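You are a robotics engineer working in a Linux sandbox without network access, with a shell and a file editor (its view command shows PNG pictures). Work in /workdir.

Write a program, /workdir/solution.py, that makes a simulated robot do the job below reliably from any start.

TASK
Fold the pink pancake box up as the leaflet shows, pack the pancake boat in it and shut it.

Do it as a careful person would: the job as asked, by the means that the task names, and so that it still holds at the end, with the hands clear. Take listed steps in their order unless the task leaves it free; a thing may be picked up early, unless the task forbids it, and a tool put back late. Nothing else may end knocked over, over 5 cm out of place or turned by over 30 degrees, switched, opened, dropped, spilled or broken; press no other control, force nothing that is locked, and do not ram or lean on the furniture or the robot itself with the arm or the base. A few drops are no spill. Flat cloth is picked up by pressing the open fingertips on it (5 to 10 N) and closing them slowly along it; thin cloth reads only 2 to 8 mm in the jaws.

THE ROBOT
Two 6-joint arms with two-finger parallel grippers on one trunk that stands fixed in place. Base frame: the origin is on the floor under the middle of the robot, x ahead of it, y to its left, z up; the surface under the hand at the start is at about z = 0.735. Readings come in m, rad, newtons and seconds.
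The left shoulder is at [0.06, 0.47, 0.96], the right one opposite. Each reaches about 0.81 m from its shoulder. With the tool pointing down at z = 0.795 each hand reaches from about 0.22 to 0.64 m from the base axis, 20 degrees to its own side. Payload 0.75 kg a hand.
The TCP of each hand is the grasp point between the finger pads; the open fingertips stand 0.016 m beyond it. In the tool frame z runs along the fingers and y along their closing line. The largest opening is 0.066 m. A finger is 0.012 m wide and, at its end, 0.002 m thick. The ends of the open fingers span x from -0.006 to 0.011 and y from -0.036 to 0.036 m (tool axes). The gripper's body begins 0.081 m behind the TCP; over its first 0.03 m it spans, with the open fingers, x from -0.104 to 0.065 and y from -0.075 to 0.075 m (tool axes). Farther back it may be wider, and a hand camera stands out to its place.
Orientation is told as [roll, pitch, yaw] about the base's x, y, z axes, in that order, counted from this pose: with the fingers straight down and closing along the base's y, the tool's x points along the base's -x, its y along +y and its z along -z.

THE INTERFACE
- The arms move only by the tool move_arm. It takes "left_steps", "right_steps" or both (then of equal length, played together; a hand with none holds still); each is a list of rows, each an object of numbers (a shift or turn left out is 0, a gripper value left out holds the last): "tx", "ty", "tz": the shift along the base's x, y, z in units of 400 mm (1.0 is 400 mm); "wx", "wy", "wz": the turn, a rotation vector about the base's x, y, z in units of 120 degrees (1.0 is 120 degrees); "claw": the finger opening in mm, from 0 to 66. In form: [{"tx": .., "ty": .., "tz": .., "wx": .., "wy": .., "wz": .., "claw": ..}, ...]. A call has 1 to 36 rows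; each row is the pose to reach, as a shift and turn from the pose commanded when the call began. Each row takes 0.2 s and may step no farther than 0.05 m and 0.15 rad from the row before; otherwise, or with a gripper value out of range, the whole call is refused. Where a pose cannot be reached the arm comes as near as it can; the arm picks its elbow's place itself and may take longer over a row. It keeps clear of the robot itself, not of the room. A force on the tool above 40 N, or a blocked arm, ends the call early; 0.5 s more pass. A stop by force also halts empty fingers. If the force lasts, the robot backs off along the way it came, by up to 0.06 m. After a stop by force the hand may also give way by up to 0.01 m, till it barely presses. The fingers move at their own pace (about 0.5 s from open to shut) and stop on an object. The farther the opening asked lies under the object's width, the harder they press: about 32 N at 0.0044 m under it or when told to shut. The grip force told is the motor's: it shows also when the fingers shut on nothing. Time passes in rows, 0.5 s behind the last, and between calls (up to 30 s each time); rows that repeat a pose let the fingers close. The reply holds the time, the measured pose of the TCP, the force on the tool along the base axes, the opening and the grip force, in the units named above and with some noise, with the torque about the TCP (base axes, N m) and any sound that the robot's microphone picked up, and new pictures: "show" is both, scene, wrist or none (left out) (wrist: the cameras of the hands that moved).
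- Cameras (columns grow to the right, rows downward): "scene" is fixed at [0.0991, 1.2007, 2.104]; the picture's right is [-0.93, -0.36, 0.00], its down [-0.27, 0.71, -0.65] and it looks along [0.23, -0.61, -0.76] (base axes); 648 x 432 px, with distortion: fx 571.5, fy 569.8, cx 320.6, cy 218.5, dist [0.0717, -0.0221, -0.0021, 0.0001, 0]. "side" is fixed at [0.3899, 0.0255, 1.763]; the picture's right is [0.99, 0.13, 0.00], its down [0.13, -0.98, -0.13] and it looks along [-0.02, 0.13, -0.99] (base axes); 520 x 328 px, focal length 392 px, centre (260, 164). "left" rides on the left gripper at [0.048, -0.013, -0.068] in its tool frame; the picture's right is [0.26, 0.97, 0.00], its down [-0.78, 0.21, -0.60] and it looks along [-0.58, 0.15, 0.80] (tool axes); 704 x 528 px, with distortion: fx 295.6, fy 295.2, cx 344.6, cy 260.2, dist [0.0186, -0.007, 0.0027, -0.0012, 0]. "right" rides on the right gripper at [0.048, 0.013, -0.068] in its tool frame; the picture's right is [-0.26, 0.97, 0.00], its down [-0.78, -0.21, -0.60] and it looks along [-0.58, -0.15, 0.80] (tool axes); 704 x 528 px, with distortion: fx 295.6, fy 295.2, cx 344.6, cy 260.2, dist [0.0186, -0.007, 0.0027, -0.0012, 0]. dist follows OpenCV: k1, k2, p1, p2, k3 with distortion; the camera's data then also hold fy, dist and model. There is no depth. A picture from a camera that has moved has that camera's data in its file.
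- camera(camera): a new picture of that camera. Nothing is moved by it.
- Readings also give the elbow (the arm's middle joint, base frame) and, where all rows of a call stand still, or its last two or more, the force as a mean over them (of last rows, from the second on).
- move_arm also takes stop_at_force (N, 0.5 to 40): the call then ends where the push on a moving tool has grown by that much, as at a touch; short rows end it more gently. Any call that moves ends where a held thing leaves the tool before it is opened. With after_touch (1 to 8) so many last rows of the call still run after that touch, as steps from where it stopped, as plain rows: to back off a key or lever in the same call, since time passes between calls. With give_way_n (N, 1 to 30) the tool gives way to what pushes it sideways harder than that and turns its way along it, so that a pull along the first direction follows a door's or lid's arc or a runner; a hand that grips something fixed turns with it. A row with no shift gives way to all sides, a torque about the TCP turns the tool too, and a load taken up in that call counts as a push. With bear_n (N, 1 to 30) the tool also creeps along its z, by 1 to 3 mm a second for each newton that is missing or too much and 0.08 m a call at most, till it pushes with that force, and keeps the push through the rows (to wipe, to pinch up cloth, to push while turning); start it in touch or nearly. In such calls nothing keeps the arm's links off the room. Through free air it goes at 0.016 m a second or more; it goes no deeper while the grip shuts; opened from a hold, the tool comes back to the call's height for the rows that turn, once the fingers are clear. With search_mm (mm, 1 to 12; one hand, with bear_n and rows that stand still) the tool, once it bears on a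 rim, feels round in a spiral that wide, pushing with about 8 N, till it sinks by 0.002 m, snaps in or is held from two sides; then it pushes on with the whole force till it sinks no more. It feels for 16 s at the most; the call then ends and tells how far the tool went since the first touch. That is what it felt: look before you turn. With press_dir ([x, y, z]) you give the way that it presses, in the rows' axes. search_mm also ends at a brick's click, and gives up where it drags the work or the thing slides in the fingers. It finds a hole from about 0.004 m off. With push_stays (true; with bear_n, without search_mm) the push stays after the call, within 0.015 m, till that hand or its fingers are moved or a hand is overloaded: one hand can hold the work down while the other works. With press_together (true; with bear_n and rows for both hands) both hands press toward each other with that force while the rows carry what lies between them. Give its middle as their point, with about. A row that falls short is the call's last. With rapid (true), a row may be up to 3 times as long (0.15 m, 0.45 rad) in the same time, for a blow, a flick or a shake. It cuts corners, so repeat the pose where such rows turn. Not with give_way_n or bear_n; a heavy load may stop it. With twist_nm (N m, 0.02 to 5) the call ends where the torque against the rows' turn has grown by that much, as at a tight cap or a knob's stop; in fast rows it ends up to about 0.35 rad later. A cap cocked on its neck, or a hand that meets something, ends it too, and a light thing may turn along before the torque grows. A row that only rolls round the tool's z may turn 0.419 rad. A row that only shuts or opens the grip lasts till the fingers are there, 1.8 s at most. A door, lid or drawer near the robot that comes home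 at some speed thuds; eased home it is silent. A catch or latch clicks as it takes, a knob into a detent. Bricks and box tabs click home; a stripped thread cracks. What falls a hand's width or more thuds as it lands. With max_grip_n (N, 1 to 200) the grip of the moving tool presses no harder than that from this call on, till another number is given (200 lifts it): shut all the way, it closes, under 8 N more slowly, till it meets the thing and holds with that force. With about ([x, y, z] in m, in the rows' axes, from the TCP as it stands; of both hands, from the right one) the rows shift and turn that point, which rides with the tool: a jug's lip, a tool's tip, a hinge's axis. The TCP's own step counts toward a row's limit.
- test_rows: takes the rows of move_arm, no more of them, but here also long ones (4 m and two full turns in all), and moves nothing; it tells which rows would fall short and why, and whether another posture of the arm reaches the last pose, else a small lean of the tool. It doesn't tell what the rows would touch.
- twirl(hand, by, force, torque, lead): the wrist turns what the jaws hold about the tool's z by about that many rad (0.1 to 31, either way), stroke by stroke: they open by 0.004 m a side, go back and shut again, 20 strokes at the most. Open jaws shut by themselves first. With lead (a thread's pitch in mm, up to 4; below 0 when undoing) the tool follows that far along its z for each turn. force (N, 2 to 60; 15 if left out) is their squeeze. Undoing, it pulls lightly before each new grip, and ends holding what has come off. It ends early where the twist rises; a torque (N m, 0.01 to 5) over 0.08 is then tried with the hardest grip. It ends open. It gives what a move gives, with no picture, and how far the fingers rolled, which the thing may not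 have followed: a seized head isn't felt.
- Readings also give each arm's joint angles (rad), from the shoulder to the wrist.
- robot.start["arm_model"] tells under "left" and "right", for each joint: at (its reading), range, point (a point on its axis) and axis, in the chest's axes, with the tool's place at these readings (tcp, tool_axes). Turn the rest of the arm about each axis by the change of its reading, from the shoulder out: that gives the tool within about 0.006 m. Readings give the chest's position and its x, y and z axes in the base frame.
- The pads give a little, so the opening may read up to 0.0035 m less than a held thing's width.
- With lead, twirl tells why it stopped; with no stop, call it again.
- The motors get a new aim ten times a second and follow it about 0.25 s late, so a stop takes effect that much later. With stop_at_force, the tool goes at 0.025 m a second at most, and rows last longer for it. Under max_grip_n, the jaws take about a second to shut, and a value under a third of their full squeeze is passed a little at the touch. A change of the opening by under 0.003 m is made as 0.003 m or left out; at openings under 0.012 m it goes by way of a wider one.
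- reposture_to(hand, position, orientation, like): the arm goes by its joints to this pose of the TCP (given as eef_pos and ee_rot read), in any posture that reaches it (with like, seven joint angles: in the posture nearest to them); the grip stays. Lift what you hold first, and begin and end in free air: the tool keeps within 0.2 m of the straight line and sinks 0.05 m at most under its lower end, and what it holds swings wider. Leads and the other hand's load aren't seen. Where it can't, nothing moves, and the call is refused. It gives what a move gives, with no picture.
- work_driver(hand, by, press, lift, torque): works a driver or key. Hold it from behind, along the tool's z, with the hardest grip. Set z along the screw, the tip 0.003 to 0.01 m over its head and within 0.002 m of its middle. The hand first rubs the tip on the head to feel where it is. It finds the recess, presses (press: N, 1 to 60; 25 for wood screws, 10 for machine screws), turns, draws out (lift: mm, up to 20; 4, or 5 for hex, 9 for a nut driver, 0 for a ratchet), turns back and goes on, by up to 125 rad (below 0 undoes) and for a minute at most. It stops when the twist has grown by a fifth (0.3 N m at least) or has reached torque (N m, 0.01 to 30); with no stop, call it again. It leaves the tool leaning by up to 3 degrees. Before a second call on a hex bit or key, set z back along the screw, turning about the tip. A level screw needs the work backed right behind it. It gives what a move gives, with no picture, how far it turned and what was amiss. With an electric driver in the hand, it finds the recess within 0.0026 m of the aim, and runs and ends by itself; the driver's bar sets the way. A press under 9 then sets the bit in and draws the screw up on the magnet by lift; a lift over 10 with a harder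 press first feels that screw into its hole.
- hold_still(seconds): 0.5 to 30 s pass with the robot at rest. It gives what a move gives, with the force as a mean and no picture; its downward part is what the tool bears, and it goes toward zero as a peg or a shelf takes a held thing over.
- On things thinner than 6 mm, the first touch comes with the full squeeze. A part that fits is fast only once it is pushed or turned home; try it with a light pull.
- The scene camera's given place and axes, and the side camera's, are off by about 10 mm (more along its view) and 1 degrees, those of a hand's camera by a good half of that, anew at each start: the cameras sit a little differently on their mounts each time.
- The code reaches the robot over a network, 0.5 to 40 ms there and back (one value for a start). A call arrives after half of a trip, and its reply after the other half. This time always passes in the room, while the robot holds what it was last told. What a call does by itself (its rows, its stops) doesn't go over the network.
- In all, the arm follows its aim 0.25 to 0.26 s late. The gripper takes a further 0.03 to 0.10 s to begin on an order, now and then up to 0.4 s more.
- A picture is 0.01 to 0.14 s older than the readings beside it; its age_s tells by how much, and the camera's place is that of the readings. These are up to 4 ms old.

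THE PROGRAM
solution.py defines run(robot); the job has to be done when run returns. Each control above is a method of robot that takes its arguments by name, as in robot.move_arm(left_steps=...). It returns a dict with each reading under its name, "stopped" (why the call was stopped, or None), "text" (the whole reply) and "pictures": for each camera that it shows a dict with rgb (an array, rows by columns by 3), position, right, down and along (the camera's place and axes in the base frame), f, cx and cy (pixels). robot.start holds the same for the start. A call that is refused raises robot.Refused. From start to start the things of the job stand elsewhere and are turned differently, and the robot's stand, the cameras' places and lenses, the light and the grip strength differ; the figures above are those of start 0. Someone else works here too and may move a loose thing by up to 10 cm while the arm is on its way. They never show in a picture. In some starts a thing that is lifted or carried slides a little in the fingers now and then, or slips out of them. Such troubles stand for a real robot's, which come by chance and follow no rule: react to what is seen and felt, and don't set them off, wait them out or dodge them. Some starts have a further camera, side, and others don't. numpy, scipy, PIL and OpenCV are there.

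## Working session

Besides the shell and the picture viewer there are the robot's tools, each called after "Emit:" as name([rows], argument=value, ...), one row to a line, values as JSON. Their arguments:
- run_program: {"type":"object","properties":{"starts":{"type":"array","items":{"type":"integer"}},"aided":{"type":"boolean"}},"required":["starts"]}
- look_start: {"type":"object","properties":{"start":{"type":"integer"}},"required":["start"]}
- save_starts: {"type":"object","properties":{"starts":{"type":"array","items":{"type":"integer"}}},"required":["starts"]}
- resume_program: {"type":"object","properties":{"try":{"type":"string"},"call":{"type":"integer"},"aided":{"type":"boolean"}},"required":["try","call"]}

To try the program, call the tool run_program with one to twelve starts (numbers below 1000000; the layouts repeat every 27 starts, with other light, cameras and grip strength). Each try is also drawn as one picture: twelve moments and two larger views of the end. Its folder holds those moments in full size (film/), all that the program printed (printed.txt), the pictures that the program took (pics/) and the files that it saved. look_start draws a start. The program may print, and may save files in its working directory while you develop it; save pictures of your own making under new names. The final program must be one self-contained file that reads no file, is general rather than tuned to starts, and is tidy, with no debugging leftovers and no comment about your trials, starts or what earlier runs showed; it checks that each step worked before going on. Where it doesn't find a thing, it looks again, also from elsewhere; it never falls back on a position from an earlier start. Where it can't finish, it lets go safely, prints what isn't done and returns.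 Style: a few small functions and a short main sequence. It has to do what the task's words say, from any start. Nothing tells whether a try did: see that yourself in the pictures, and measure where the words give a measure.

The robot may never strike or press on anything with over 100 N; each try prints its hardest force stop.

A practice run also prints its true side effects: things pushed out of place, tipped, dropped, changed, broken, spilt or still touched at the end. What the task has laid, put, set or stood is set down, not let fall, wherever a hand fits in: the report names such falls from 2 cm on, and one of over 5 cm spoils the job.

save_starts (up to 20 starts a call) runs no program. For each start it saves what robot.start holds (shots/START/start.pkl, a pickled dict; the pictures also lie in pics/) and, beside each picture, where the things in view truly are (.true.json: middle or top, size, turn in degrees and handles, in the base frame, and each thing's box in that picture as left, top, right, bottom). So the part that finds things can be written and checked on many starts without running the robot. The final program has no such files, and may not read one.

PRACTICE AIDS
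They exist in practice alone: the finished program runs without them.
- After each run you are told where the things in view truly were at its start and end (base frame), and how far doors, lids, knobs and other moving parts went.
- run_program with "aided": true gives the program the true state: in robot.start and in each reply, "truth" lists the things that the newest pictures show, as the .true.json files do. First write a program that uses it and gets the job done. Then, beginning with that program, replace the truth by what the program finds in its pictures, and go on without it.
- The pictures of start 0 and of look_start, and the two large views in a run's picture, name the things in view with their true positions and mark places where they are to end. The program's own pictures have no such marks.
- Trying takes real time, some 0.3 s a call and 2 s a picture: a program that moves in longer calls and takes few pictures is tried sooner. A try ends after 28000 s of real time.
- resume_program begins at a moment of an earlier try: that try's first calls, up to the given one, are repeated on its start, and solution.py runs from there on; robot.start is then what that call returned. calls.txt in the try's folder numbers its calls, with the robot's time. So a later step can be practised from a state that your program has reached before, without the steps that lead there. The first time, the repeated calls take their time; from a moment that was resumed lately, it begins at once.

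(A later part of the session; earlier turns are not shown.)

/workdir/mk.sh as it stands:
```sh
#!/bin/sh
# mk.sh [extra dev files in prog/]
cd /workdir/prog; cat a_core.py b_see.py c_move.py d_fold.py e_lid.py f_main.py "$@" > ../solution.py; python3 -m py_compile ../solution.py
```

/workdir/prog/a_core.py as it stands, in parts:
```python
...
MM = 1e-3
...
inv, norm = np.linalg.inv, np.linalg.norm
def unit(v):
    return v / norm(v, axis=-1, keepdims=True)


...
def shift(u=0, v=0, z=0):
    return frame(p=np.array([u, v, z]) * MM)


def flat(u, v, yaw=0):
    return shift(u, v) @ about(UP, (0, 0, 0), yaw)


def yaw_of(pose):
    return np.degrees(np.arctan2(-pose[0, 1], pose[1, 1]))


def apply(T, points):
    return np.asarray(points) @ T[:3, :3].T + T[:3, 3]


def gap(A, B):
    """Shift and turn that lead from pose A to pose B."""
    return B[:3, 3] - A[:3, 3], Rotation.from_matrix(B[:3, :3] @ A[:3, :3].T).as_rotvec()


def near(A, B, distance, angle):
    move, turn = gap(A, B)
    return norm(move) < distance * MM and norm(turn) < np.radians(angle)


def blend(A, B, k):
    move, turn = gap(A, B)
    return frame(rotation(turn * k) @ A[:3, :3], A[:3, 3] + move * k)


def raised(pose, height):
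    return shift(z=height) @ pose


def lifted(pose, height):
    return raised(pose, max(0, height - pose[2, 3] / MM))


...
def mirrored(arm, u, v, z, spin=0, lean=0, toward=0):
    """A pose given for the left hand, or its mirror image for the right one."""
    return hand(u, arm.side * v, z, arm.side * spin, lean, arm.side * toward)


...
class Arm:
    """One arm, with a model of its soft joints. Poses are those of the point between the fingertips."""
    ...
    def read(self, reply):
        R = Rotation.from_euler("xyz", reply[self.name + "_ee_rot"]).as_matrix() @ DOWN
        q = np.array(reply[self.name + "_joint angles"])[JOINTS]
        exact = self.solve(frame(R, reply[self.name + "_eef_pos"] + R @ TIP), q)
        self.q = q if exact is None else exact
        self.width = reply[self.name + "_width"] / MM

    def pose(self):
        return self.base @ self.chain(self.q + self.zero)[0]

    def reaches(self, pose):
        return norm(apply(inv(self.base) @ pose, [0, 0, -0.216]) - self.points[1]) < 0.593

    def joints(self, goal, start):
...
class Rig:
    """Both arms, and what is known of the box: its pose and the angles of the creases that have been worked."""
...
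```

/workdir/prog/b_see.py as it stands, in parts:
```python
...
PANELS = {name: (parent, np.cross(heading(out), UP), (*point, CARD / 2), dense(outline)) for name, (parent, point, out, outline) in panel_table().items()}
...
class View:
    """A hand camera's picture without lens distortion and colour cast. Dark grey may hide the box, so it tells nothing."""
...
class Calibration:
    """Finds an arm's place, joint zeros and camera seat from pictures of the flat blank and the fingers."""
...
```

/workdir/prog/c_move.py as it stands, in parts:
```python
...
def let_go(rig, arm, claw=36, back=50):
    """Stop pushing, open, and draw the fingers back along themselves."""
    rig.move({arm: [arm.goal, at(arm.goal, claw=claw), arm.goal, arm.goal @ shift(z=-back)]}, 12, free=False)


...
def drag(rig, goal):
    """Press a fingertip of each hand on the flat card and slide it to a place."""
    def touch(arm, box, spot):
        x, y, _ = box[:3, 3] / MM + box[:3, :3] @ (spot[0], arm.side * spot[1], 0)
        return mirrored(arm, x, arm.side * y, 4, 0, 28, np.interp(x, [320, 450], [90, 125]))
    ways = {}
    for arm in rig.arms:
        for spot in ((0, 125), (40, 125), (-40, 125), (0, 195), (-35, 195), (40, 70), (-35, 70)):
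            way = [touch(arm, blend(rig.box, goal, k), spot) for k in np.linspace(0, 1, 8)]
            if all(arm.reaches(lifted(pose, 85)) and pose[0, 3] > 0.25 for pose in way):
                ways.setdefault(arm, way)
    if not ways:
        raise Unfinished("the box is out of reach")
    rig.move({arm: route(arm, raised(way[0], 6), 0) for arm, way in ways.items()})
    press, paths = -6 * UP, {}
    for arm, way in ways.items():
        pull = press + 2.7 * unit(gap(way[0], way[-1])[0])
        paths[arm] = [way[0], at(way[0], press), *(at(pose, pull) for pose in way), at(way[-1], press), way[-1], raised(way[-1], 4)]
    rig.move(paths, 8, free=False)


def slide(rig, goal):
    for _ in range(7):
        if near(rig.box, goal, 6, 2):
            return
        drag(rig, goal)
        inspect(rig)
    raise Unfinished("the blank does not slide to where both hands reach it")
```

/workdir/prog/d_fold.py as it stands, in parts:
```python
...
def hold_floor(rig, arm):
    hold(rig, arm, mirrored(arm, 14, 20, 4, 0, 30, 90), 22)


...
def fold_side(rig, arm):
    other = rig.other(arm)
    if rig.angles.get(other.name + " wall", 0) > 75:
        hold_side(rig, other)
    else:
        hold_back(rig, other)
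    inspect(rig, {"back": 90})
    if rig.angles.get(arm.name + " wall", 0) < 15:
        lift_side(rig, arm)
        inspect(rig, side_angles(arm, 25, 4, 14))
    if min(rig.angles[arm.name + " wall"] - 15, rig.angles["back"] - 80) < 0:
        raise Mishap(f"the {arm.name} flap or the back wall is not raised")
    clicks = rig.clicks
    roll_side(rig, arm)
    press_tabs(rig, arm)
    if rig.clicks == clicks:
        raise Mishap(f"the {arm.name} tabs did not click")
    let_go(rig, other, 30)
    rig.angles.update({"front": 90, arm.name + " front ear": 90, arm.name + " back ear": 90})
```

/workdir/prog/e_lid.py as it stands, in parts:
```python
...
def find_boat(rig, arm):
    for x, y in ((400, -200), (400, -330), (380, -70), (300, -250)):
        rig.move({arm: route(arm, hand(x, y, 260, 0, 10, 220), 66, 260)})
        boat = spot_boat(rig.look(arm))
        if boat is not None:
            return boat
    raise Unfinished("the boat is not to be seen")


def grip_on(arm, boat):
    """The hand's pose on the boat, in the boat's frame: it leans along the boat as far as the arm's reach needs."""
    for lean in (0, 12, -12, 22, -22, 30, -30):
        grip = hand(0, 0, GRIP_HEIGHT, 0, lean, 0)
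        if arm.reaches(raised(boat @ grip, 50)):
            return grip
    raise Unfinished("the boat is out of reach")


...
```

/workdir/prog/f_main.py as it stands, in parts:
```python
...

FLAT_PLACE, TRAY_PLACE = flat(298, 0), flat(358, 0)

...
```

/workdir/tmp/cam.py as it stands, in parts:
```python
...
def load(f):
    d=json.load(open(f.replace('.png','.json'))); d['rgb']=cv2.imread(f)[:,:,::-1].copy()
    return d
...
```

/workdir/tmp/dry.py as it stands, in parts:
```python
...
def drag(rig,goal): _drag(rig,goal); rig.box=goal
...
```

```bash
cd /workdir/prog && python3 - <<'E'
import re
def sub(f,a,b):
    s=open(f).read(); assert s.count(a)==1,(f,a,s.count(a)); open(f,'w').write(s.replace(a,b))
sub('a_core.py','''        return norm(apply(inv(self.base) @ pose, [0, 0, -0.216]) - self.points[1]) < 0.593
''','''        """Whether the elbow stays bent and the shoulder clear of its stop."""
        wrist = apply(inv(self.base) @ pose, [0, 0, -0.216]) - self.points[1]
        return np.arccos(min(1, norm(wrist) / 0.606)) + min(0, np.arcsin(unit(wrist)[2])) > np.radians(12.3)
''')
sub('c_move.py','(0, 195), (-35, 195), (40, 70)','(-20, 195), (-40, 210), (40, 70)')
sub('c_move.py','if all(arm.reaches(lifted(pose, 85)) and pose','if all(arm.reaches(pose) and pose')
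sub('c_move.py','''    for _ in range(7):
        if near(rig.box, goal, 6, 2):
            return
        drag(rig, goal)
''','''    for _ in range(9):
        if near(rig.box, goal, 6, 2):
            return
        drag(rig, blend(rig.box, goal, min(1, 0.14 / norm(gap(rig.box, goal)[0]))))
''')
sub('f_main.py','flat(358, 0)','flat(362, 0)')
sub('d_fold.py','mirrored(arm, 14, 20, 4, 0, 30, 90), 22','mirrored(arm, 10, 24, 4, 0, 30, 90), 22')
sub('d_fold.py','    let_go(rig, other, 30)\n','    let_go(rig, other, 30, 42)\n')
sub('e_lid.py','(400, -200), (400, -330), (380, -70), (300, -250)','(400, -215), (400, -330), (380, -100), (300, -250)')
sub('e_lid.py','if arm.reaches(raised(boat @ grip, 50)):','if arm.reaches(boat @ grip) and arm.reaches(boat @ shift(-25, 0, 50) @ grip):')
E
cat > z_dev.py <<'E'


# ================================================================ DEV ONLY
import pickle, os, time, traceback, sys
np.set_printoptions(suppress=True, linewidth=170)
D = dict(n=0, t=0, truth={}, W=None, step=0, skip=0, stop=99, shots=0)
NAME = {'outer wall': 'wall', 'wall top': 'rim', 'inner wall': 'lining', 'lid wing': 'wing', 'front wall': 'front', 'back wall': 'back', 'tuck flap': 'tuck'}
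def short(n): return ''.join({'left':'L','right':'R','front':'f','back':'b','ear':'E','wall':'W','rim':'R','lining':'I','wing':'G'}.get(w, w) for w in n.split())
def say(*a):
    with open('log.txt', 'a') as f: f.write('#%d %ds ' % (D['n'], D['t']) + ' '.join(' '.join(map(str, a)).replace('[ ', '[').split()).replace('[ ', '[') + '\n')
class Spy:
    def __init__(s, robot): s.r = robot; s.start = robot.start; s.Refused = robot.Refused
    def __getattr__(s, k):
        f = getattr(s.r, k)
        def g(**kw):
            r = f(**kw); D['n'] += 1; D['t'] = r.get('t', D['t'])
            if k != 'camera': D['truth'] = {}; D['reply'] = {k: v for k, v in r.items() if k != 'pictures'}
            for t in r.get('truth', []): D['truth'][t['name']] = t
            for l in r['text'].split('\n'):
                if l.startswith('heard'): say('SOUND', l[:100])
            if r.get('stopped'): say('STOPPED', where(), str(r['stopped'])[:200])
            for key in r:
                if 'out of reach' in key: say('REACH', where(), key[:150], r[key])
            return r
        return g
def where(): return '/'.join('%s:%d' % (f.name, f.lineno) for f in traceback.extract_stack() if f.name in STEPS)
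def true_box():
    T = D['truth']; b = T.get('pink pancake box')
    if b is None: return None
    yaw = np.radians(b['yaw'] + 90); ys = []
    for n, s in (('left outer wall', 0), ('right outer wall', np.pi), ('front wall', -np.pi / 2), ('back wall', np.pi / 2)):
        t = T.get('pink pancake box ' + n)
        if t: ys.append((np.arctan2(t['axis'][1], t['axis'][0]) + s - yaw + np.pi) % (2 * np.pi) - np.pi)
    return flat(b['centre'][0] / MM, b['centre'][1] / MM, np.degrees(yaw + (np.mean(ys) if ys else 0)))
def true_angles():
    out = {}
    for n, t in D['truth'].items():
        if 'now' in t and n.startswith('pink'):
            n = n[17:]
            for a, b in NAME.items(): n = n.replace(a, b)
            out[n] = t['now']
    return out
def pose_text(T): return '%.0f,%.0f,%.1f' % (*T[:2, 3] / MM, yaw_of(T))
def report(rig, tag, expected=()):
    s, B, A = 'box ' + pose_text(rig.box), true_box(), true_angles()
    if B is not None and D['W'] is not None:
        E = inv(D['W'] @ B) @ rig.box; s += ' err %.1f,%.1f,%.1f' % (*E[:2, 3] / MM, yaw_of(E))
        if D['truth']['pink pancake box']['tilt']: s += ' TILT %s' % D['truth']['pink pancake box']['tilt']
    last = D.setdefault('last', {})
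    for n in PANELS:
        e, t = rig.angles.get(n, 0), A.get(n)
        if n in expected or (t is not None and (abs(e - t) > 8 or abs(t - last.get(n, 0)) > 8)):
            s += ' %s=%.0f' % (short(n), e) + ('' if t is None else '(%.0f)' % t)
        if t is not None: last[n] = t
    say(tag, s)
def state(rig, tag='', cams=('side',)):
    for c in cams: rig.robot.camera(camera=c if c in rig.robot.start['pictures'] or c != 'side' else 'scene')
    s, B = '', true_box()
    if B is not None and D['W'] is not None: s = 'moved ' + pose_text(inv(rig.box) @ D['W'] @ B) + ' t%s' % D['truth']['pink pancake box']['tilt']
    last = D.setdefault('last2', {})
    for n, t in true_angles().items():
        if abs(t - last.get(n, 0)) > 2: s += ' %s=%.0f' % (short(n), t); last[n] = t
    for a in rig.arms:
        R = rig.box[:3, :3].T
        s += ' |%s %s e%s F%s w%.1f' % (a.name[0], ((inv(rig.box) @ a.pose())[:3, 3] / MM).round().astype(int), (R @ gap(a.goal, a.pose())[0] / MM).round().astype(int), np.round(D['reply'][a.name + '_wrist_force']).astype(int), a.width)
    say('  ' + tag, s)
_look, _agreement, _inspect, _calibrate, _add, _spot, _achieve, _slide, _recover, _park, _check = Rig.look, agreement, inspect, calibrate, Calibration.add, spot_boat, achieve, slide, recover, park_boat, check_boat
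def look(s, arm):
    p = s.robot.camera(camera=arm.name)['pictures'][arm.name]; v = View(p, arm)
    v.raw = dict(p, rgb=cv2.imencode('.jpg', p['rgb'], [1, 97, cv2.IMWRITE_JPEG_SAMPLING_FACTOR, cv2.IMWRITE_JPEG_SAMPLING_FACTOR_444])[1], balance=arm.balance, camera=v.camera, q=v.q, width=v.width, arm=arm.name); return v
Rig.look = look
def agreement(views, box, angles):
    D['agree'], D['views'] = _agreement(views, box, angles), views; return D['agree']
def inspect(rig, expected=()):
    before = rig.box, dict(rig.angles); _inspect(rig, expected)
    report(rig, 'see[%s] %.2f' % (where().split('/')[-1].split(':')[0], D['agree']), expected); B = true_box()
    if B is not None and D['W'] is not None:
        pickle.dump(dict(views=[v.raw for v in D['views']], before=before, expected=expected, box=D['W'] @ B, angles={**D['last']}, got=(rig.box, rig.angles)), open('see%03d.pkl' % D['n'], 'wb'))
def add(s, view):
    c = _add(s, view); D['counts'].setdefault(s.arm.name, []).append(int(c)); return c
Calibration.add = add
def calibrate(rig):
    D['counts'] = {}; r = _calibrate(rig); B = true_box()
    if B is not None: D['W'] = rig.box @ inv(B)
    say('cal', *D['counts'].values(), 'box', pose_text(rig.box), '' if B is None else 'true ' + pose_text(B)); return r
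def spot_boat(view, floor=0):
    b, t = _spot(view, floor), D['truth'].get('pancake boat'); s = 'boat ' + ('None' if b is None else pose_text(b))
    if t and D['W'] is not None:
        T = D['W'] @ flat(t['centre'][0] / MM, t['centre'][1] / MM, t['yaw'])
        if b is not None: E = inv(b) @ T; s += ' err %.1f,%.1f,%.0f' % (*-E[:2, 3] / MM, (yaw_of(E) + 90) % 180 - 90)
        else: s += ' true ' + pose_text(T)
        if t['tilt']: s += ' TILT %s' % t['tilt']
    pickle.dump(dict(view=view.raw, floor=floor), open('boat%03d.pkl' % D['n'], 'wb')); say(s); return b
def check_boat(arm): say('boat width %.1f' % arm.width); _check(arm)
def recover(rig, reason): say('RECOVER', reason); _recover(rig, reason)
def counted(f):
    def g(rig, *a):
        if 'lay_out' in where(): return f(rig, *a)
        D['step'] += 1
        if D['step'] < D['skip']: return
        robot, rig.robot = rig.robot, None
        pickle.dump(dict(D={k: D[k] for k in ('n', 'W', 'step', 'last', 'stage')}, rig={k: v for k, v in rig.__dict__.items() if k not in ('arms', 'left', 'right')}, arms=[x.__dict__ for x in rig.arms]), open('step%d.pkl' % D['step'], 'wb')); rig.robot = robot
        if D['step'] > D['stop']: raise SystemExit
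        say('STEP', D['step'], getattr(a[0], '__name__', 'slide')); f(rig, *a)
    return g
achieve, slide = counted(_achieve), counted(_slide)
STEPS = 'lay_out calibrate drag slide park_boat take_boat carry pack prise overfold fold_back_ear bend_back lift_front fold_front fold_front_ear hold_back hold_side lift_side roll_side press_tabs fold_side set_lid_back tuck_wings crease_tuck lower_lid shut recover achieve'.split()
RESUME, STOP = None, 99
def run(robot):
    D['stop'] = STOP; stages = [lay_out, fold_tray, fill, close]
    if RESUME:
        d = pickle.load(open('/workdir/runs/%s/step%d.pkl' % RESUME, 'rb')); rig = Rig.__new__(Rig); rig.__dict__.update(d['rig'])
        rig.arms = rig.left, rig.right = Arm.__new__(Arm), Arm.__new__(Arm)
        for a, v in zip(rig.arms, d['arms']): a.__dict__.update(v)
        rig.robot = Spy(robot); D.update(d['D']); D['skip'], D['step'] = D['step'], 0; stages = stages[1:]
    else: rig = Rig(Spy(robot))
    try:
        for stage in stages: D['stage'] = stage.__name__; stage(rig)
        say('DONE')
    except (Mishap, Unfinished, robot.Refused) as reason:
        say('FAILED', where(), reason); recover(rig, reason)
    except SystemExit: say('STOP')
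    except Exception: say('CRASH', traceback.format_exc()[-600:])
E
cd ..; LAY=1 python3 tmp/dry.py 2 5 21 13 12 0 4 19; python3 tmp/dry.py 21 | cut -c1-900; cat > lg.sh <<'E'
#!/bin/sh
# lg.sh [grep] [run number]
cd /workdir/runs; n=${2:-$(ls -d */ | tail -1 | cut -c1-3)}; for d in ${n}_*; do echo "== $d"; grep -E "${1:-.}" $d/log.txt; done
E
./mk.sh z_dev.py
```

```text
2 133s 
5 135s 
21 155s 
13 132s 
12 115s 
0 135s 
4 129s 
19 131s 
The boat is packed and the box is shut.
21 844s fold_back_ear/hold r box 3; fold_back_ear/prise r box 3; fold_back_ear/overfold r box 3; fold_back_ear/leave r box 3; fold_front/lift_front l box -2; hold_floor/hold l box 2; fold_front/overfold r stand 2; fold_front/overfold l box 2; fold_front/overfold hands 5; fold_front/leave l box 2; fold_tray/fold_front_ear hands 8; fold_side/hold_back l box 3; lift_side/prise l box 3; fold_side/lift_side l box 3; fold_side/roll_side l box -5; fold_side/roll_side r box -5; roll_side/grip r box 5; roll_side/let_go r box 5; fold_side/press_tabs l box 3; fold_side/let_go l box 3; fill/set_lid_back l box -17; tuck_wings/both l stand 1; tuck_wings/both r stand 1; shut/hold r box 3; shut/crease_tuck r box 5; shut/lower_lid r box 5; shut/lower_lid l box -17; lower_lid/leave l box -15; shut/leave r box 5
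```

Emit:
run_program(starts=[10,21,12,9], aided=true)

```text
start 10: the program ran to its end; ended at 465 s after 206 calls; force stops 0; side effects: none; picture: runs/044_start10/film.png
truly, at the start (base frame, m): pink pancake box middle [0.305, 0.002, 0.736], turned -92.0 degrees; pancake boat middle [0.484, -0.24, 0.753], turned 55.0 degrees; pink pancake box inside top [0.309, 0.001, 0.738], turned -92.0 degrees; pink pancake box left outer wall middle [0.309, 0.129, 0.736], turned to -0.0 degrees (shut 90.0, open 0.0); pink pancake box left back ear middle [0.395, 0.12, 0.736], turned to 0.0 degrees (shut 90.0, open 0.0); pink pancake box left wall top middle [0.31, 0.161, 0.736], turned to 0.0 degrees (shut 90.0, open 0.0); pink pancake box left inner wall middle [0.311, 0.193, 0.736], turned to 0.0 degrees (shut 90.0, open 0.0); pink pancake box right inner wall middle [0.3, -0.19, 0.736], turned to 0.0 degrees (shut 90.0, open 0.0); pink pancake box back wall middle [0.393, -0.001, 0.736], turned to -0.0 degrees (shut 90.0, open 0.0); pink pancake box left front ear middle [0.222, 0.125, 0.736], turned to -0.0 degrees (shut 90.0, open 0.0); pink pancake box right wall top middle [0.301, -0.158, 0.736], turned to 0.0 degrees (shut 90.0, open 0.0); pink pancake box left lid wing middle [0.484, 0.105, 0.736], turned to 0.0 degrees (shut 90.0, open 0.0); pink pancake box right outer wall middle [0.302, -0.126, 0.736], turned to -0.0 degrees (shut 90.0, open 0.0); pink pancake box front wall middle [0.218, 0.004, 0.736], turned to 0.0 degrees (shut 90.0, open 0.0); pink pancake box right back ear middle [0.389, -0.122, 0.736], turned to 0.0 degrees (shut 90.0, open 0.0); pink pancake box lid middle [0.48, -0.003, 0.736], turned to -0.0 degrees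 (shut 90.0, open 0.0)
truly, at the end (base frame, m): pink pancake box middle [0.372, 0.025, 0.737], turned -93.0 degrees; pancake boat middle [0.483, -0.253, 0.753], turned 90.0 degrees; pink pancake box inside top [0.376, 0.025, 0.738], turned -93.0 degrees; pink pancake box right back ear middle [0.437, -0.068, 0.772], turned to 102.8 degrees (shut 90.0, open 0.0); pink pancake box right wall top middle [0.363, -0.135, 0.737], turned to 0.1 degrees (shut 90.0, open 0.0); pink pancake box right inner wall middle [0.361, -0.166, 0.737], turned to -0.0 degrees (shut 90.0, open 0.0); pink pancake box left wall top middle [0.381, 0.185, 0.737], turned to 0.1 degrees (shut 90.0, open 0.0); pink pancake box right front ear middle [0.279, -0.084, 0.754], turned to 41.6 degrees (shut 90.0, open 0.0); pink pancake box left back ear middle [0.447, 0.116, 0.773], turned to 90.0 degrees (shut 90.0, open 0.0); pink pancake box left inner wall middle [0.383, 0.216, 0.737], turned to -0.0 degrees (shut 90.0, open 0.0); pink pancake box right outer wall middle [0.365, -0.102, 0.737], turned to 0.0 degrees (shut 90.0, open 0.0); pink pancake box left outer wall middle [0.379, 0.152, 0.737], turned to 0.0 degrees (shut 90.0, open 0.0); pink pancake box left front ear middle [0.292, 0.151, 0.737], turned to 0.2 degrees (shut 90.0, open 0.0); pink pancake box right lid wing middle [0.527, -0.092, 0.793], turned to -1.4 degrees (shut 90.0, open 0.0); pink pancake box left lid wing middle [0.539, 0.124, 0.793], turned to 0.2 degrees (shut 90.0, open 0.0); pink pancake box front wall middle [0.284, 0.03, 0.737], turned to 0.0 degrees (shut 90.0, open 0.0)
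truly, parts that move: pink pancake box left outer wall turns from 90 (shut) to 0 (open) degrees: -0 at the start, -0 to 0.2 on the way, 0 at the end; pink pancake box left back ear turns from 90 (shut) to 0 (open) degrees: 0 at the start, 0 to 172 on the way, 90 at the end; pink pancake box left wall top turns from 90 (shut) to 0 (open) degrees: 0 at the start, 0 to 0.1 on the way, 0.1 at the end; pink pancake box left inner wall turns from 90 (shut) to 0 (open) degrees: 0 at the start, 0 to 0 on the way, -0 at the end; pink pancake box right inner wall turns from 90 (shut) to 0 (open) degrees: 0 at the start, 0 to 0 on the way, -0 at the end; pink pancake box back wall turns from 90 (shut) to 0 (open) degrees: -0 at the start, -0 to 67.7 on the way, 29.6 at the end; pink pancake box left front ear turns from 90 (shut) to 0 (open) degrees: -0 at the start, -0 to 0.2 on the way, 0.2 at the end; pink pancake box right wall top turns from 90 (shut) to 0 (open) degrees: 0 at the start, 0 to 0.1 on the way, 0.1 at the end
Letting go: the left hand missed the card
Letting go: the left hand missed the card
Letting go: the left hand missed the card
Letting go: fold front ear failed three times

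start 21: the program ran to its end; ended at 37 s after 27 calls; force stops 0; side effects: none; picture: runs/044_start21/film.png
truly, at the start (base frame, m): pink pancake box middle [0.408, 0.269, 0.736], turned -60.0 degrees; pancake boat middle [0.574, -0.039, 0.753], turned -173.0 degrees; pink pancake box inside top [0.412, 0.271, 0.738], turned -60.0 degrees; beater jar middle [0.585, -0.495, 0.791], turned -90.0 degrees; pink pancake box left outer wall middle [0.344, 0.379, 0.736], turned to -0.0 degrees (shut 90.0, open 0.0); pink pancake box left wall top middle [0.328, 0.407, 0.736], turned to 0.0 degrees (shut 90.0, open 0.0); pink pancake box left inner wall middle [0.312, 0.435, 0.736], turned to 0.0 degrees (shut 90.0, open 0.0); pink pancake box left back ear middle [0.423, 0.417, 0.736], turned to 0.0 degrees (shut 90.0, open 0.0); pink pancake box left front ear middle [0.273, 0.33, 0.736], turned to -0.0 degrees (shut 90.0, open 0.0); wooden crank knob middle [0.56, -0.39, 0.753], turned -90.0 degrees; pink pancake box back wall middle [0.484, 0.313, 0.736], turned to -0.0 degrees (shut 90.0, open 0.0); pink pancake box front wall middle [0.332, 0.225, 0.736], turned to 0.0 degrees (shut 90.0, open 0.0); pink pancake box left lid wing middle [0.506, 0.45, 0.736], turned to 0.0 degrees (shut 90.0, open 0.0); pink pancake box lid middle [0.559, 0.356, 0.736], turned to -0.0 degrees (shut 90.0, open 0.0); beater whisk middle [0.685, -0.379, 0.819], turned -90.0 degrees; pink pancake box right outer wall middle [0.472, 0.158, 0.736], turned to -0.0 degrees (shut 90.0, open 0.0)
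truly, at the end (base frame, m): pink pancake box middle [0.408, 0.269, 0.736], turned -60.0 degrees; pancake boat middle [0.574, -0.039, 0.753], turned -173.0 degrees; pink pancake box inside top [0.412, 0.271, 0.738], turned -60.0 degrees; pink pancake box left outer wall middle [0.344, 0.379, 0.736], turned to -0.0 degrees (shut 90.0, open 0.0); pink pancake box left wall top middle [0.328, 0.407, 0.736], turned to 0.0 degrees (shut 90.0, open 0.0); pink pancake box left front ear middle [0.273, 0.33, 0.736], turned to -0.0 degrees (shut 90.0, open 0.0); pink pancake box left inner wall middle [0.312, 0.435, 0.736], turned to 0.0 degrees (shut 90.0, open 0.0); pink pancake box left back ear middle [0.423, 0.417, 0.736], turned to 0.0 degrees (shut 90.0, open 0.0); pink pancake box front wall middle [0.332, 0.225, 0.736], turned to 0.0 degrees (shut 90.0, open 0.0); pink pancake box back wall middle [0.484, 0.313, 0.736], turned to -0.0 degrees (shut 90.0, open 0.0); pink pancake box right front ear middle [0.394, 0.121, 0.736], turned to -0.0 degrees (shut 90.0, open 0.0); pink pancake box left lid wing middle [0.506, 0.45, 0.736], turned to 0.0 degrees (shut 90.0, open 0.0); pink pancake box right inner wall middle [0.504, 0.103, 0.736], turned to 0.0 degrees (shut 90.0, open 0.0); pink pancake box right wall top middle [0.488, 0.13, 0.736], turned to 0.0 degrees (shut 90.0, open 0.0); pink pancake box lid middle [0.559, 0.356, 0.736], turned to -0.0 degrees (shut 90.0, open 0.0); pink pancake box right outer wall middle [0.472, 0.158, 0.736], turned to -0.0 degrees (shut 90.0, open 0.0)
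truly, parts that move: pink pancake box left outer wall turns from 90 (shut) to 0 (open) degrees: -0 at the start, -0 to -0 on the way, -0 at the end; pink pancake box left wall top turns from 90 (shut) to 0 (open) degrees: 0 at the start, 0 to 0 on the way, 0 at the end; pink pancake box left inner wall turns from 90 (shut) to 0 (open) degrees: 0 at the start, 0 to 0 on the way, 0 at the end; pink pancake box left back ear turns from 90 (shut) to 0 (open) degrees: 0 at the start, 0 to 0 on the way, 0 at the end; pink pancake box left front ear turns from 90 (shut) to 0 (open) degrees: -0 at the start, -0 to -0 on the way, -0 at the end; pink pancake box back wall turns from 90 (shut) to 0 (open) degrees: -0 at the start, -0 to -0 on the way, -0 at the end; pink pancake box front wall turns from 90 (shut) to 0 (open) degrees: 0 at the start, 0 to 0 on the way, 0 at the end; pink pancake box left lid wing turns from 90 (shut) to 0 (open) degrees: 0 at the start, 0 to 0 on the way, 0 at the end
Letting go: the left hand cannot reach [0.42 0.35 0.11]

start 12: the program ran to its end; ended at 612 s after 254 calls; force stops 2, the hardest at 48 N; side effects: none; picture: runs/044_start12/film.png
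truly, at the start (base frame, m): pink pancake box middle [0.315, 0.059, 0.736], turned -52.0 degrees; pancake boat middle [0.497, -0.224, 0.753], turned -84.0 degrees; pink pancake box inside top [0.318, 0.061, 0.738], turned -52.0 degrees; pink pancake box right inner wall middle [0.432, -0.093, 0.736], turned to 0.0 degrees (shut 90.0, open 0.0); pink pancake box right wall top middle [0.413, -0.068, 0.736], turned to 0.0 degrees (shut 90.0, open 0.0); pink pancake box right front ear middle [0.321, -0.09, 0.736], turned to -0.0 degrees (shut 90.0, open 0.0); pink pancake box right outer wall middle [0.393, -0.042, 0.736], turned to -0.0 degrees (shut 90.0, open 0.0); pink pancake box right back ear middle [0.458, 0.016, 0.736], turned to 0.0 degrees (shut 90.0, open 0.0); pink pancake box front wall middle [0.246, 0.005, 0.736], turned to 0.0 degrees (shut 90.0, open 0.0); pink pancake box left outer wall middle [0.237, 0.16, 0.736], turned to -0.0 degrees (shut 90.0, open 0.0); pink pancake box left front ear middle [0.172, 0.101, 0.736], turned to -0.0 degrees (shut 90.0, open 0.0); pink pancake box back wall middle [0.385, 0.113, 0.736], turned to -0.0 degrees (shut 90.0, open 0.0); pink pancake box left wall top middle [0.217, 0.185, 0.736], turned to 0.0 degrees (shut 90.0, open 0.0); pink pancake box right lid wing middle [0.52, 0.081, 0.736], turned to 0.0 degrees (shut 90.0, open 0.0); pink pancake box left back ear middle [0.31, 0.208, 0.736], turned to 0.0 degrees (shut 90.0, open 0.0); pink pancake box left inner wall middle [0.198, 0.21, 0.736], turned to 0.0 degrees (shut 90.0, open 0.0)
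truly, at the end (base frame, m): pink pancake box middle [0.365, 0.023, 0.737], turned -91.0 degrees; pancake boat middle [0.475, -0.262, 0.753], turned -90.0 degrees; pink pancake box inside top [0.369, 0.023, 0.738], turned -91.0 degrees; pink pancake box right wall top middle [0.361, -0.136, 0.737], turned to 0.1 degrees (shut 90.0, open 0.0); pink pancake box right inner wall middle [0.36, -0.168, 0.737], turned to -0.0 degrees (shut 90.0, open 0.0); pink pancake box right front ear middle [0.275, -0.091, 0.751], turned to 33.4 degrees (shut 90.0, open 0.0); pink pancake box right back ear middle [0.435, -0.068, 0.772], turned to 102.8 degrees (shut 90.0, open 0.0); pink pancake box right outer wall middle [0.362, -0.104, 0.737], turned to 0.0 degrees (shut 90.0, open 0.0); pink pancake box left back ear middle [0.44, 0.116, 0.772], turned to 90.3 degrees (shut 90.0, open 0.0); pink pancake box left wall top middle [0.369, 0.183, 0.737], turned to 0.2 degrees (shut 90.0, open 0.0); pink pancake box left inner wall middle [0.37, 0.215, 0.737], turned to -0.0 degrees (shut 90.0, open 0.0); pink pancake box left outer wall middle [0.368, 0.151, 0.737], turned to 0.0 degrees (shut 90.0, open 0.0); pink pancake box left front ear middle [0.281, 0.147, 0.737], turned to 0.0 degrees (shut 90.0, open 0.0); pink pancake box right lid wing middle [0.526, -0.089, 0.787], turned to -1.4 degrees (shut 90.0, open 0.0); pink pancake box left lid wing middle [0.532, 0.128, 0.788], turned to 0.1 degrees (shut 90.0, open 0.0); pink pancake box front wall middle [0.277, 0.026, 0.737], turned to -0.0 degrees (shut 90.0, open 0.0)
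truly, parts that move: pink pancake box right inner wall turns from 90 (shut) to 0 (open) degrees: 0 at the start, 0 to 0 on the way, -0 at the end; pink pancake box right wall top turns from 90 (shut) to 0 (open) degrees: 0 at the start, 0 to 0.1 on the way, 0.1 at the end; pink pancake box right front ear turns from 90 (shut) to 0 (open) degrees: -0 at the start, -0 to 74.3 on the way, 33.4 at the end; pink pancake box right outer wall turns from 90 (shut) to 0 (open) degrees: -0 at the start, -0 to -0 on the way, 0 at the end; pink pancake box right back ear turns from 90 (shut) to 0 (open) degrees: 0 at the start, 0 to 172 on the way, 102.8 at the end; pink pancake box front wall turns from 90 (shut) to 0 (open) degrees: 0 at the start, 0 to 3.1 on the way, -0 at the end; pink pancake box left outer wall turns from 90 (shut) to 0 (open) degrees: -0 at the start, -0 to -0 on the way, 0 at the end; pink pancake box left front ear turns from 90 (shut) to 0 (open) degrees: -0 at the start, -0 to -0 on the way, 0 at the end
Letting go: stopped in row 8 (right hand): the force on the tool passed its limit at 48 N (the readings are from after the stop); the commanded pose is now the measured one
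Letting go: stopped in row 7 (right hand): the force on the tool passed its limit at 45 N (the readings are from after the stop); the commanded pose is now the measured one
Letting go: fold front failed three times

start 9: the program ran to its end; ended at 554 s after 236 calls; force stops 1, the hardest at 40 N; side effects: none; picture: runs/044_start9/film.png
truly, at the start (base frame, m): pink pancake box middle [0.319, 0.094, 0.736], turned -94.0 degrees; pancake boat middle [0.505, -0.176, 0.753], turned -10.0 degrees; pink pancake box inside top [0.323, 0.093, 0.738], turned -94.0 degrees; pink pancake box right inner wall middle [0.306, -0.098, 0.736], turned to 0.0 degrees (shut 90.0, open 0.0); pink pancake box left back ear middle [0.414, 0.208, 0.736], turned to 0.0 degrees (shut 90.0, open 0.0); pink pancake box left outer wall middle [0.328, 0.221, 0.736], turned to -0.0 degrees (shut 90.0, open 0.0); pink pancake box right wall top middle [0.308, -0.066, 0.736], turned to 0.0 degrees (shut 90.0, open 0.0); pink pancake box left wall top middle [0.33, 0.253, 0.736], turned to 0.0 degrees (shut 90.0, open 0.0); pink pancake box right outer wall middle [0.31, -0.034, 0.736], turned to -0.0 degrees (shut 90.0, open 0.0); pink pancake box left inner wall middle [0.332, 0.285, 0.736], turned to 0.0 degrees (shut 90.0, open 0.0); pink pancake box back wall middle [0.407, 0.087, 0.736], turned to -0.0 degrees (shut 90.0, open 0.0); pink pancake box right back ear middle [0.397, -0.033, 0.736], turned to 0.0 degrees (shut 90.0, open 0.0); pink pancake box left front ear middle [0.241, 0.22, 0.736], turned to -0.0 degrees (shut 90.0, open 0.0); pink pancake box left lid wing middle [0.501, 0.19, 0.736], turned to 0.0 degrees (shut 90.0, open 0.0); pink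 pancake box right front ear middle [0.224, -0.021, 0.736], turned to -0.0 degrees (shut 90.0, open 0.0); pink pancake box front wall middle [0.231, 0.1, 0.736], turned to 0.0 degrees (shut 90.0, open 0.0)
truly, at the end (base frame, m): pink pancake box middle [0.394, 0.037, 0.736], turned -78.0 degrees; pancake boat middle [0.473, -0.262, 0.753], turned -90.0 degrees; pink pancake box inside top [0.398, 0.038, 0.738], turned -78.0 degrees; pink pancake box right front ear middle [0.357, -0.087, 0.769], turned to 43.1 degrees (shut 90.0, open 0.0); pink pancake box left front ear middle [0.295, 0.14, 0.758], turned to 0.0 degrees (shut 90.0, open 0.0); pink pancake box left back ear middle [0.443, 0.144, 0.773], turned to 89.9 degrees (shut 90.0, open 0.0); pink pancake box left wall top middle [0.362, 0.193, 0.737], turned to 0.1 degrees (shut 90.0, open 0.0); pink pancake box left inner wall middle [0.355, 0.224, 0.737], turned to -0.0 degrees (shut 90.0, open 0.0); pink pancake box left outer wall middle [0.368, 0.162, 0.737], turned to 0.1 degrees (shut 90.0, open 0.0); pink pancake box right wall top middle [0.427, -0.12, 0.737], turned to 0.4 degrees (shut 90.0, open 0.0); pink pancake box right inner wall middle [0.433, -0.151, 0.737], turned to -0.0 degrees (shut 90.0, open 0.0); pink pancake box right outer wall middle [0.42, -0.088, 0.737], turned to 0.0 degrees (shut 90.0, open 0.0); pink pancake box left lid wing middle [0.528, 0.175, 0.797], turned to 0.1 degrees (shut 90.0, open 0.0); pink pancake box right back ear middle [0.48, -0.037, 0.773], turned to 102.4 degrees (shut 90.0, open 0.0); pink pancake box front wall middle [0.319, 0.021, 0.759], turned to 52.3 degrees (shut 90.0, open 0.0); pink pancake box back wall middle [0.476, 0.054, 0.752], turned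 to 31.5 degrees (shut 90.0, open 0.0)
truly, parts that move: pink pancake box right inner wall turns from 90 (shut) to 0 (open) degrees: 0 at the start, 0 to 0 on the way, -0 at the end; pink pancake box left back ear turns from 90 (shut) to 0 (open) degrees: 0 at the start, 0 to 172 on the way, 89.9 at the end; pink pancake box left outer wall turns from 90 (shut) to 0 (open) degrees: -0 at the start, -0 to 0.9 on the way, 0.1 at the end; pink pancake box right wall top turns from 90 (shut) to 0 (open) degrees: 0 at the start, 0 to 0.4 on the way, 0.4 at the end; pink pancake box left wall top turns from 90 (shut) to 0 (open) degrees: 0 at the start, 0 to 0.1 on the way, 0.1 at the end; pink pancake box right outer wall turns from 90 (shut) to 0 (open) degrees: -0 at the start, -0 to 0.1 on the way, 0 at the end; pink pancake box left inner wall turns from 90 (shut) to 0 (open) degrees: 0 at the start, 0 to 0 on the way, -0 at the end; pink pancake box back wall turns from 90 (shut) to 0 (open) degrees: -0 at the start, -0 to 65.6 on the way, 31.5 at the end
Letting go: a pose was out of reach
Letting go: stopped in row 33 (left hand): the force on the tool passed its limit at 40 N (the readings are from after the stop); the commanded pose is now the measured one
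Letting go: fold front failed three times
```

```bash
cd /workdir && ./lg.sh | cut -c1-170
```

```text
== 044_start10
#29 36s cal [106, 124, 127, 119, 116, 106, 125, 127] [117, 128, 127, 124, 114, 101, 107, 79] box 303,0,-1.8 true 305,2,-1.7
#31 45s boat 479,-240,54.6 err 0.5,2.6,0
#33 50s boat 479,-242,54.5 err -1.9,2.1,0
#40 59s boat width 48.5
#42 62s boat width 48.5
#47 73s boat 479,-253,90.0 err 1.5,1.7,-0
#50 78s see[lay_out] 0.98 box 302,0,-1.6 err -0.1,-0.0,0.2
#75 114s cal [105, 125, 130, 143, 114, 104, 125, 127] [107, 131, 126, 110, 114, 103, 108, 115] box 302,1,-1.9 true 305,2,-1.7
#78 118s see[lay_out] 0.98 box 302,0,-1.8 err -0.5,-0.3,0.0
#78 118s STEP 1 fold_back_ear
#99 182s see[achieve] 0.98 box 302,1,-1.7 err -0.6,0.3,0.2 RbE=102(103)
#99 182s STEP 2 fold_back_ear
#116 242s see[achieve] 0.97 box 302,1,-2.0 err -0.6,-0.0,-0.2 LbE=103(103)
#116 242s STEP 3 bend_back
#133 289s see[achieve] 0.96 box 302,2,-1.4 err -0.2,-0.0,-0.1 b=31 LbE=95(90)
#133 289s STEP 4 slide
#138 307s see[slide] 0.95 box 356,1,-0.5 err -0.6,-0.6,-0.3
#143 324s see[slide] 0.96 box 360,1,-0.2 err -0.2,-0.0,-0.0
#143 324s STEP 5 fold_front
#167 400s see[achieve] 0.95 box 369,23,-3.2 err -0.6,-0.8,0.3 f=38(0) LfE=-17(0) RfE=-91(42)
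#167 400s STEP 6 fold_front_ear
#171 408s RECOVER the left hand missed the card
#178 418s see[achieve] 0.96 box 370,24,-3.5 err 0.3,0.5,0.0 f=8(0) RfE=40(42)
#183 427s RECOVER the left hand missed the card
#190 438s see[achieve] 0.96 box 369,24,-3.5 err -0.4,0.5,0.1 RfE=42(42)
#195 446s RECOVER the left hand missed the card
#202 457s see[achieve] 0.96 box 369,24,-3.5 err -0.4,0.7,0.1 RfE=42(42)
#202 457s FAILED fold front ear failed three times
#202 457s RECOVER fold front ear failed three times
== 044_start12
#29 37s cal [119, 122, 90, 85, 108, 108, 97, 63] [115, 164, 159, 149, 120, 95, 160, 135] box 320,61,37.8 true 315,59,37.7
#31 45s boat 502,-220,95.6 err 1.6,0.9,1
#33 52s boat 503,-221,95.5 err 0.1,-0.3,1
#43 63s boat width 45.5
#47 67s boat width 45.5
#55 80s boat 480,-259,90.0 err 1.0,0.7,0
#58 86s see[lay_out] 0.99 box 320,61,37.8 err -0.3,0.3,0.0
#63 106s see[slide] 0.99 box 300,-0,10.3 err -0.3,0.7,-0.3
#68 123s see[slide] 0.99 box 299,-3,4.2 err 0.1,0.7,0.0
#73 140s see[slide] 0.99 box 299,-2,3.2 err -0.1,0.5,-0.3
#78 156s see[slide] 0.99 box 301,-2,2.1 err -0.2,0.4,-0.3
#83 173s see[slide] 0.99 box 301,-2,2.1 err 0.0,0.2,-0.4
#88 190s see[slide] 0.99 box 301,-1,1.9 err 0.8,-0.0,0.1
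#113 226s cal [118, 138, 118, 78, 127, 105, 131, 66] [135, 152, 133, 109, 132, 118, 133, 128] box 301,-1,2.2 true 295,-3,1.7
#116 231s see[lay_out] 0.99 box 301,-2,2.2 err -0.2,-0.1,0.0
#116 231s STEP 1 fold_back_ear
#137 294s see[achieve] 0.99 box 301,-1,2.3 err -0.4,0.0,-0.5 RbE=103(103)
#137 294s STEP 2 fold_back_ear
#157 356s see[achieve] 0.99 box 301,-2,2.3 err -0.4,-0.2,-0.5 LbE=105(103)
#157 356s STEP 3 bend_back
#175 403s see[achieve] 0.99 box 301,0,3.3 err -0.5,0.5,-0.0 b=31(33) LbE=96(90)
#175 403s STEP 4 slide
#180 421s see[slide] 0.99 box 360,-2,2.5 err -0.3,-0.2,-0.3
#185 437s see[slide] 0.99 box 361,-1,2.1 err 0.1,-0.6,-0.1
#190 454s see[slide] 0.99 box 362,-1,1.2 err 0.3,0.7,-0.4
#190 454s STEP 5 fold_front
#198 474s STOPPED achieve:1130/fold_front:809/lift_front:799 stopped in row 8 (right hand): the force on the tool passed its limit at 48 N (the readings are from after th
#199 474s RECOVER stopped in row 8 (right hand): the force on the tool passed its limit at 48 N (the readings are from after the stop); the commanded pose is now the meas
#206 489s see[achieve] 0.99 box 362,1,2.0 err 0.0,-0.1,-0.2 f=-0(0) LfE=-3(0) RfE=0(1)
#235 570s see[achieve] 0.99 box 371,23,-2.1 err -0.5,-0.4,-0.3 f=-1(0) LfE=-3(0) RfE=38(40)
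#242 589s STOPPED achieve:1130/fold_front:809/lift_front:799 stopped in row 7 (right hand): the force on the tool passed its limit at 45 N (the readings are from after th
#243 590s RECOVER stopped in row 7 (right hand): the force on the tool passed its limit at 45 N (the readings are from after the stop); the commanded pose is now the meas
#250 604s see[achieve] 0.98 box 371,25,-1.3 err 0.3,0.2,-0.1 f=32(-0) LfE=-11(0) RfE=-74(33)
#250 604s FAILED fold front failed three times
#250 604s RECOVER fold front failed three times
== 044_start21
#23 28s FAILED the left hand cannot reach [0.42 0.35 0.11]
#23 28s RECOVER the left hand cannot reach [0.42 0.35 0.11]
== 044_start9
#29 36s cal [110, 124, 129, 142, 108, 102, 118, 126] [114, 147, 166, 138, 121, 90, 163, 135] box 324,95,-4.0 true 319,94,-4.0
#31 44s boat None true 510,-175,-10.0
#33 46s boat None true 510,-175,-10.0
#35 50s boat None true 510,-175,-10.0
#37 52s boat 509,-174,170.4 err 1.1,-1.1,-0
#40 63s boat 512,-171,170.2 err -1.6,-3.8,-0
#47 73s boat width 48.3
#50 78s boat width 48.3
#56 90s boat None true 478,-261,-90.0
#58 93s boat None true 478,-261,-90.0
#60 96s boat 475,-257,90.1 err 4.3,3.1,-0
#63 102s see[lay_out] 0.98 box 323,95,-4.1 err -0.8,0.3,-0.1
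#68 120s see[slide] 0.98 box 305,10,-1.4 err -1.0,1.4,-0.3
#73 137s see[slide] 0.98 box 302,4,-0.8 err -0.7,0.5,-0.2
#98 172s cal [105, 123, 133, 139, 112, 97, 124, 126] [111, 131, 126, 108, 119, 103, 119, 116] box 303,4,-0.6 true 298,2,-0.6
#101 177s see[lay_out] 0.98 box 303,4,-0.6 err -0.1,0.0,-0.0
#101 177s STEP 1 fold_back_ear
#118 237s see[achieve] 0.98 box 304,4,-0.4 err 0.4,0.4,0.2 RbE=102(103)
#118 237s STEP 2 fold_back_ear
#139 300s see[achieve] 0.98 box 304,4,-0.3 err 1.0,-0.5,0.3 LbE=102(103)
#139 300s STEP 3 bend_back
#158 348s see[achieve] 0.97 box 304,5,0.3 err 1.0,-0.4,0.3 b=31(32) LbE=93(90)
#158 348s STEP 4 slide
#163 366s see[slide] 0.97 box 357,-1,0.3 err 1.1,0.3,0.3
#163 366s STEP 5 fold_front
#182 415s REACH achieve:1130/fold_front:812/overfold:751 right hand out of reach, approached as far as the arm can row 2 (row 2: the arm would meet the robot's body; shor
#184 416s RECOVER a pose was out of reach
#191 430s see[achieve] 0.97 box 367,26,-4.5 err 1.8,1.1,0.1 f=4(0) LfE=-3(0) RfE=41(43)
#216 507s see[achieve] 0.97 box 382,25,2.6 err 0.9,0.3,-0.2 f=47(50) LfE=0(0) RfE=-125(43)
#223 530s STOPPED achieve:1130/fold_front:812/overfold:751 stopped in row 33 (left hand): the force on the tool passed its limit at 40 N (the readings are from after the 
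#225 531s RECOVER stopped in row 33 (left hand): the force on the tool passed its limit at 40 N (the readings are from after the stop); the commanded pose is now the meas
#232 545s see[achieve] 0.97 box 401,38,11.8 err 1.2,-0.7,0.3 f=51(52) LfE=-1(0) RfE=37(43)
#232 545s FAILED fold front failed three times
#232 545s RECOVER fold front failed three times
```

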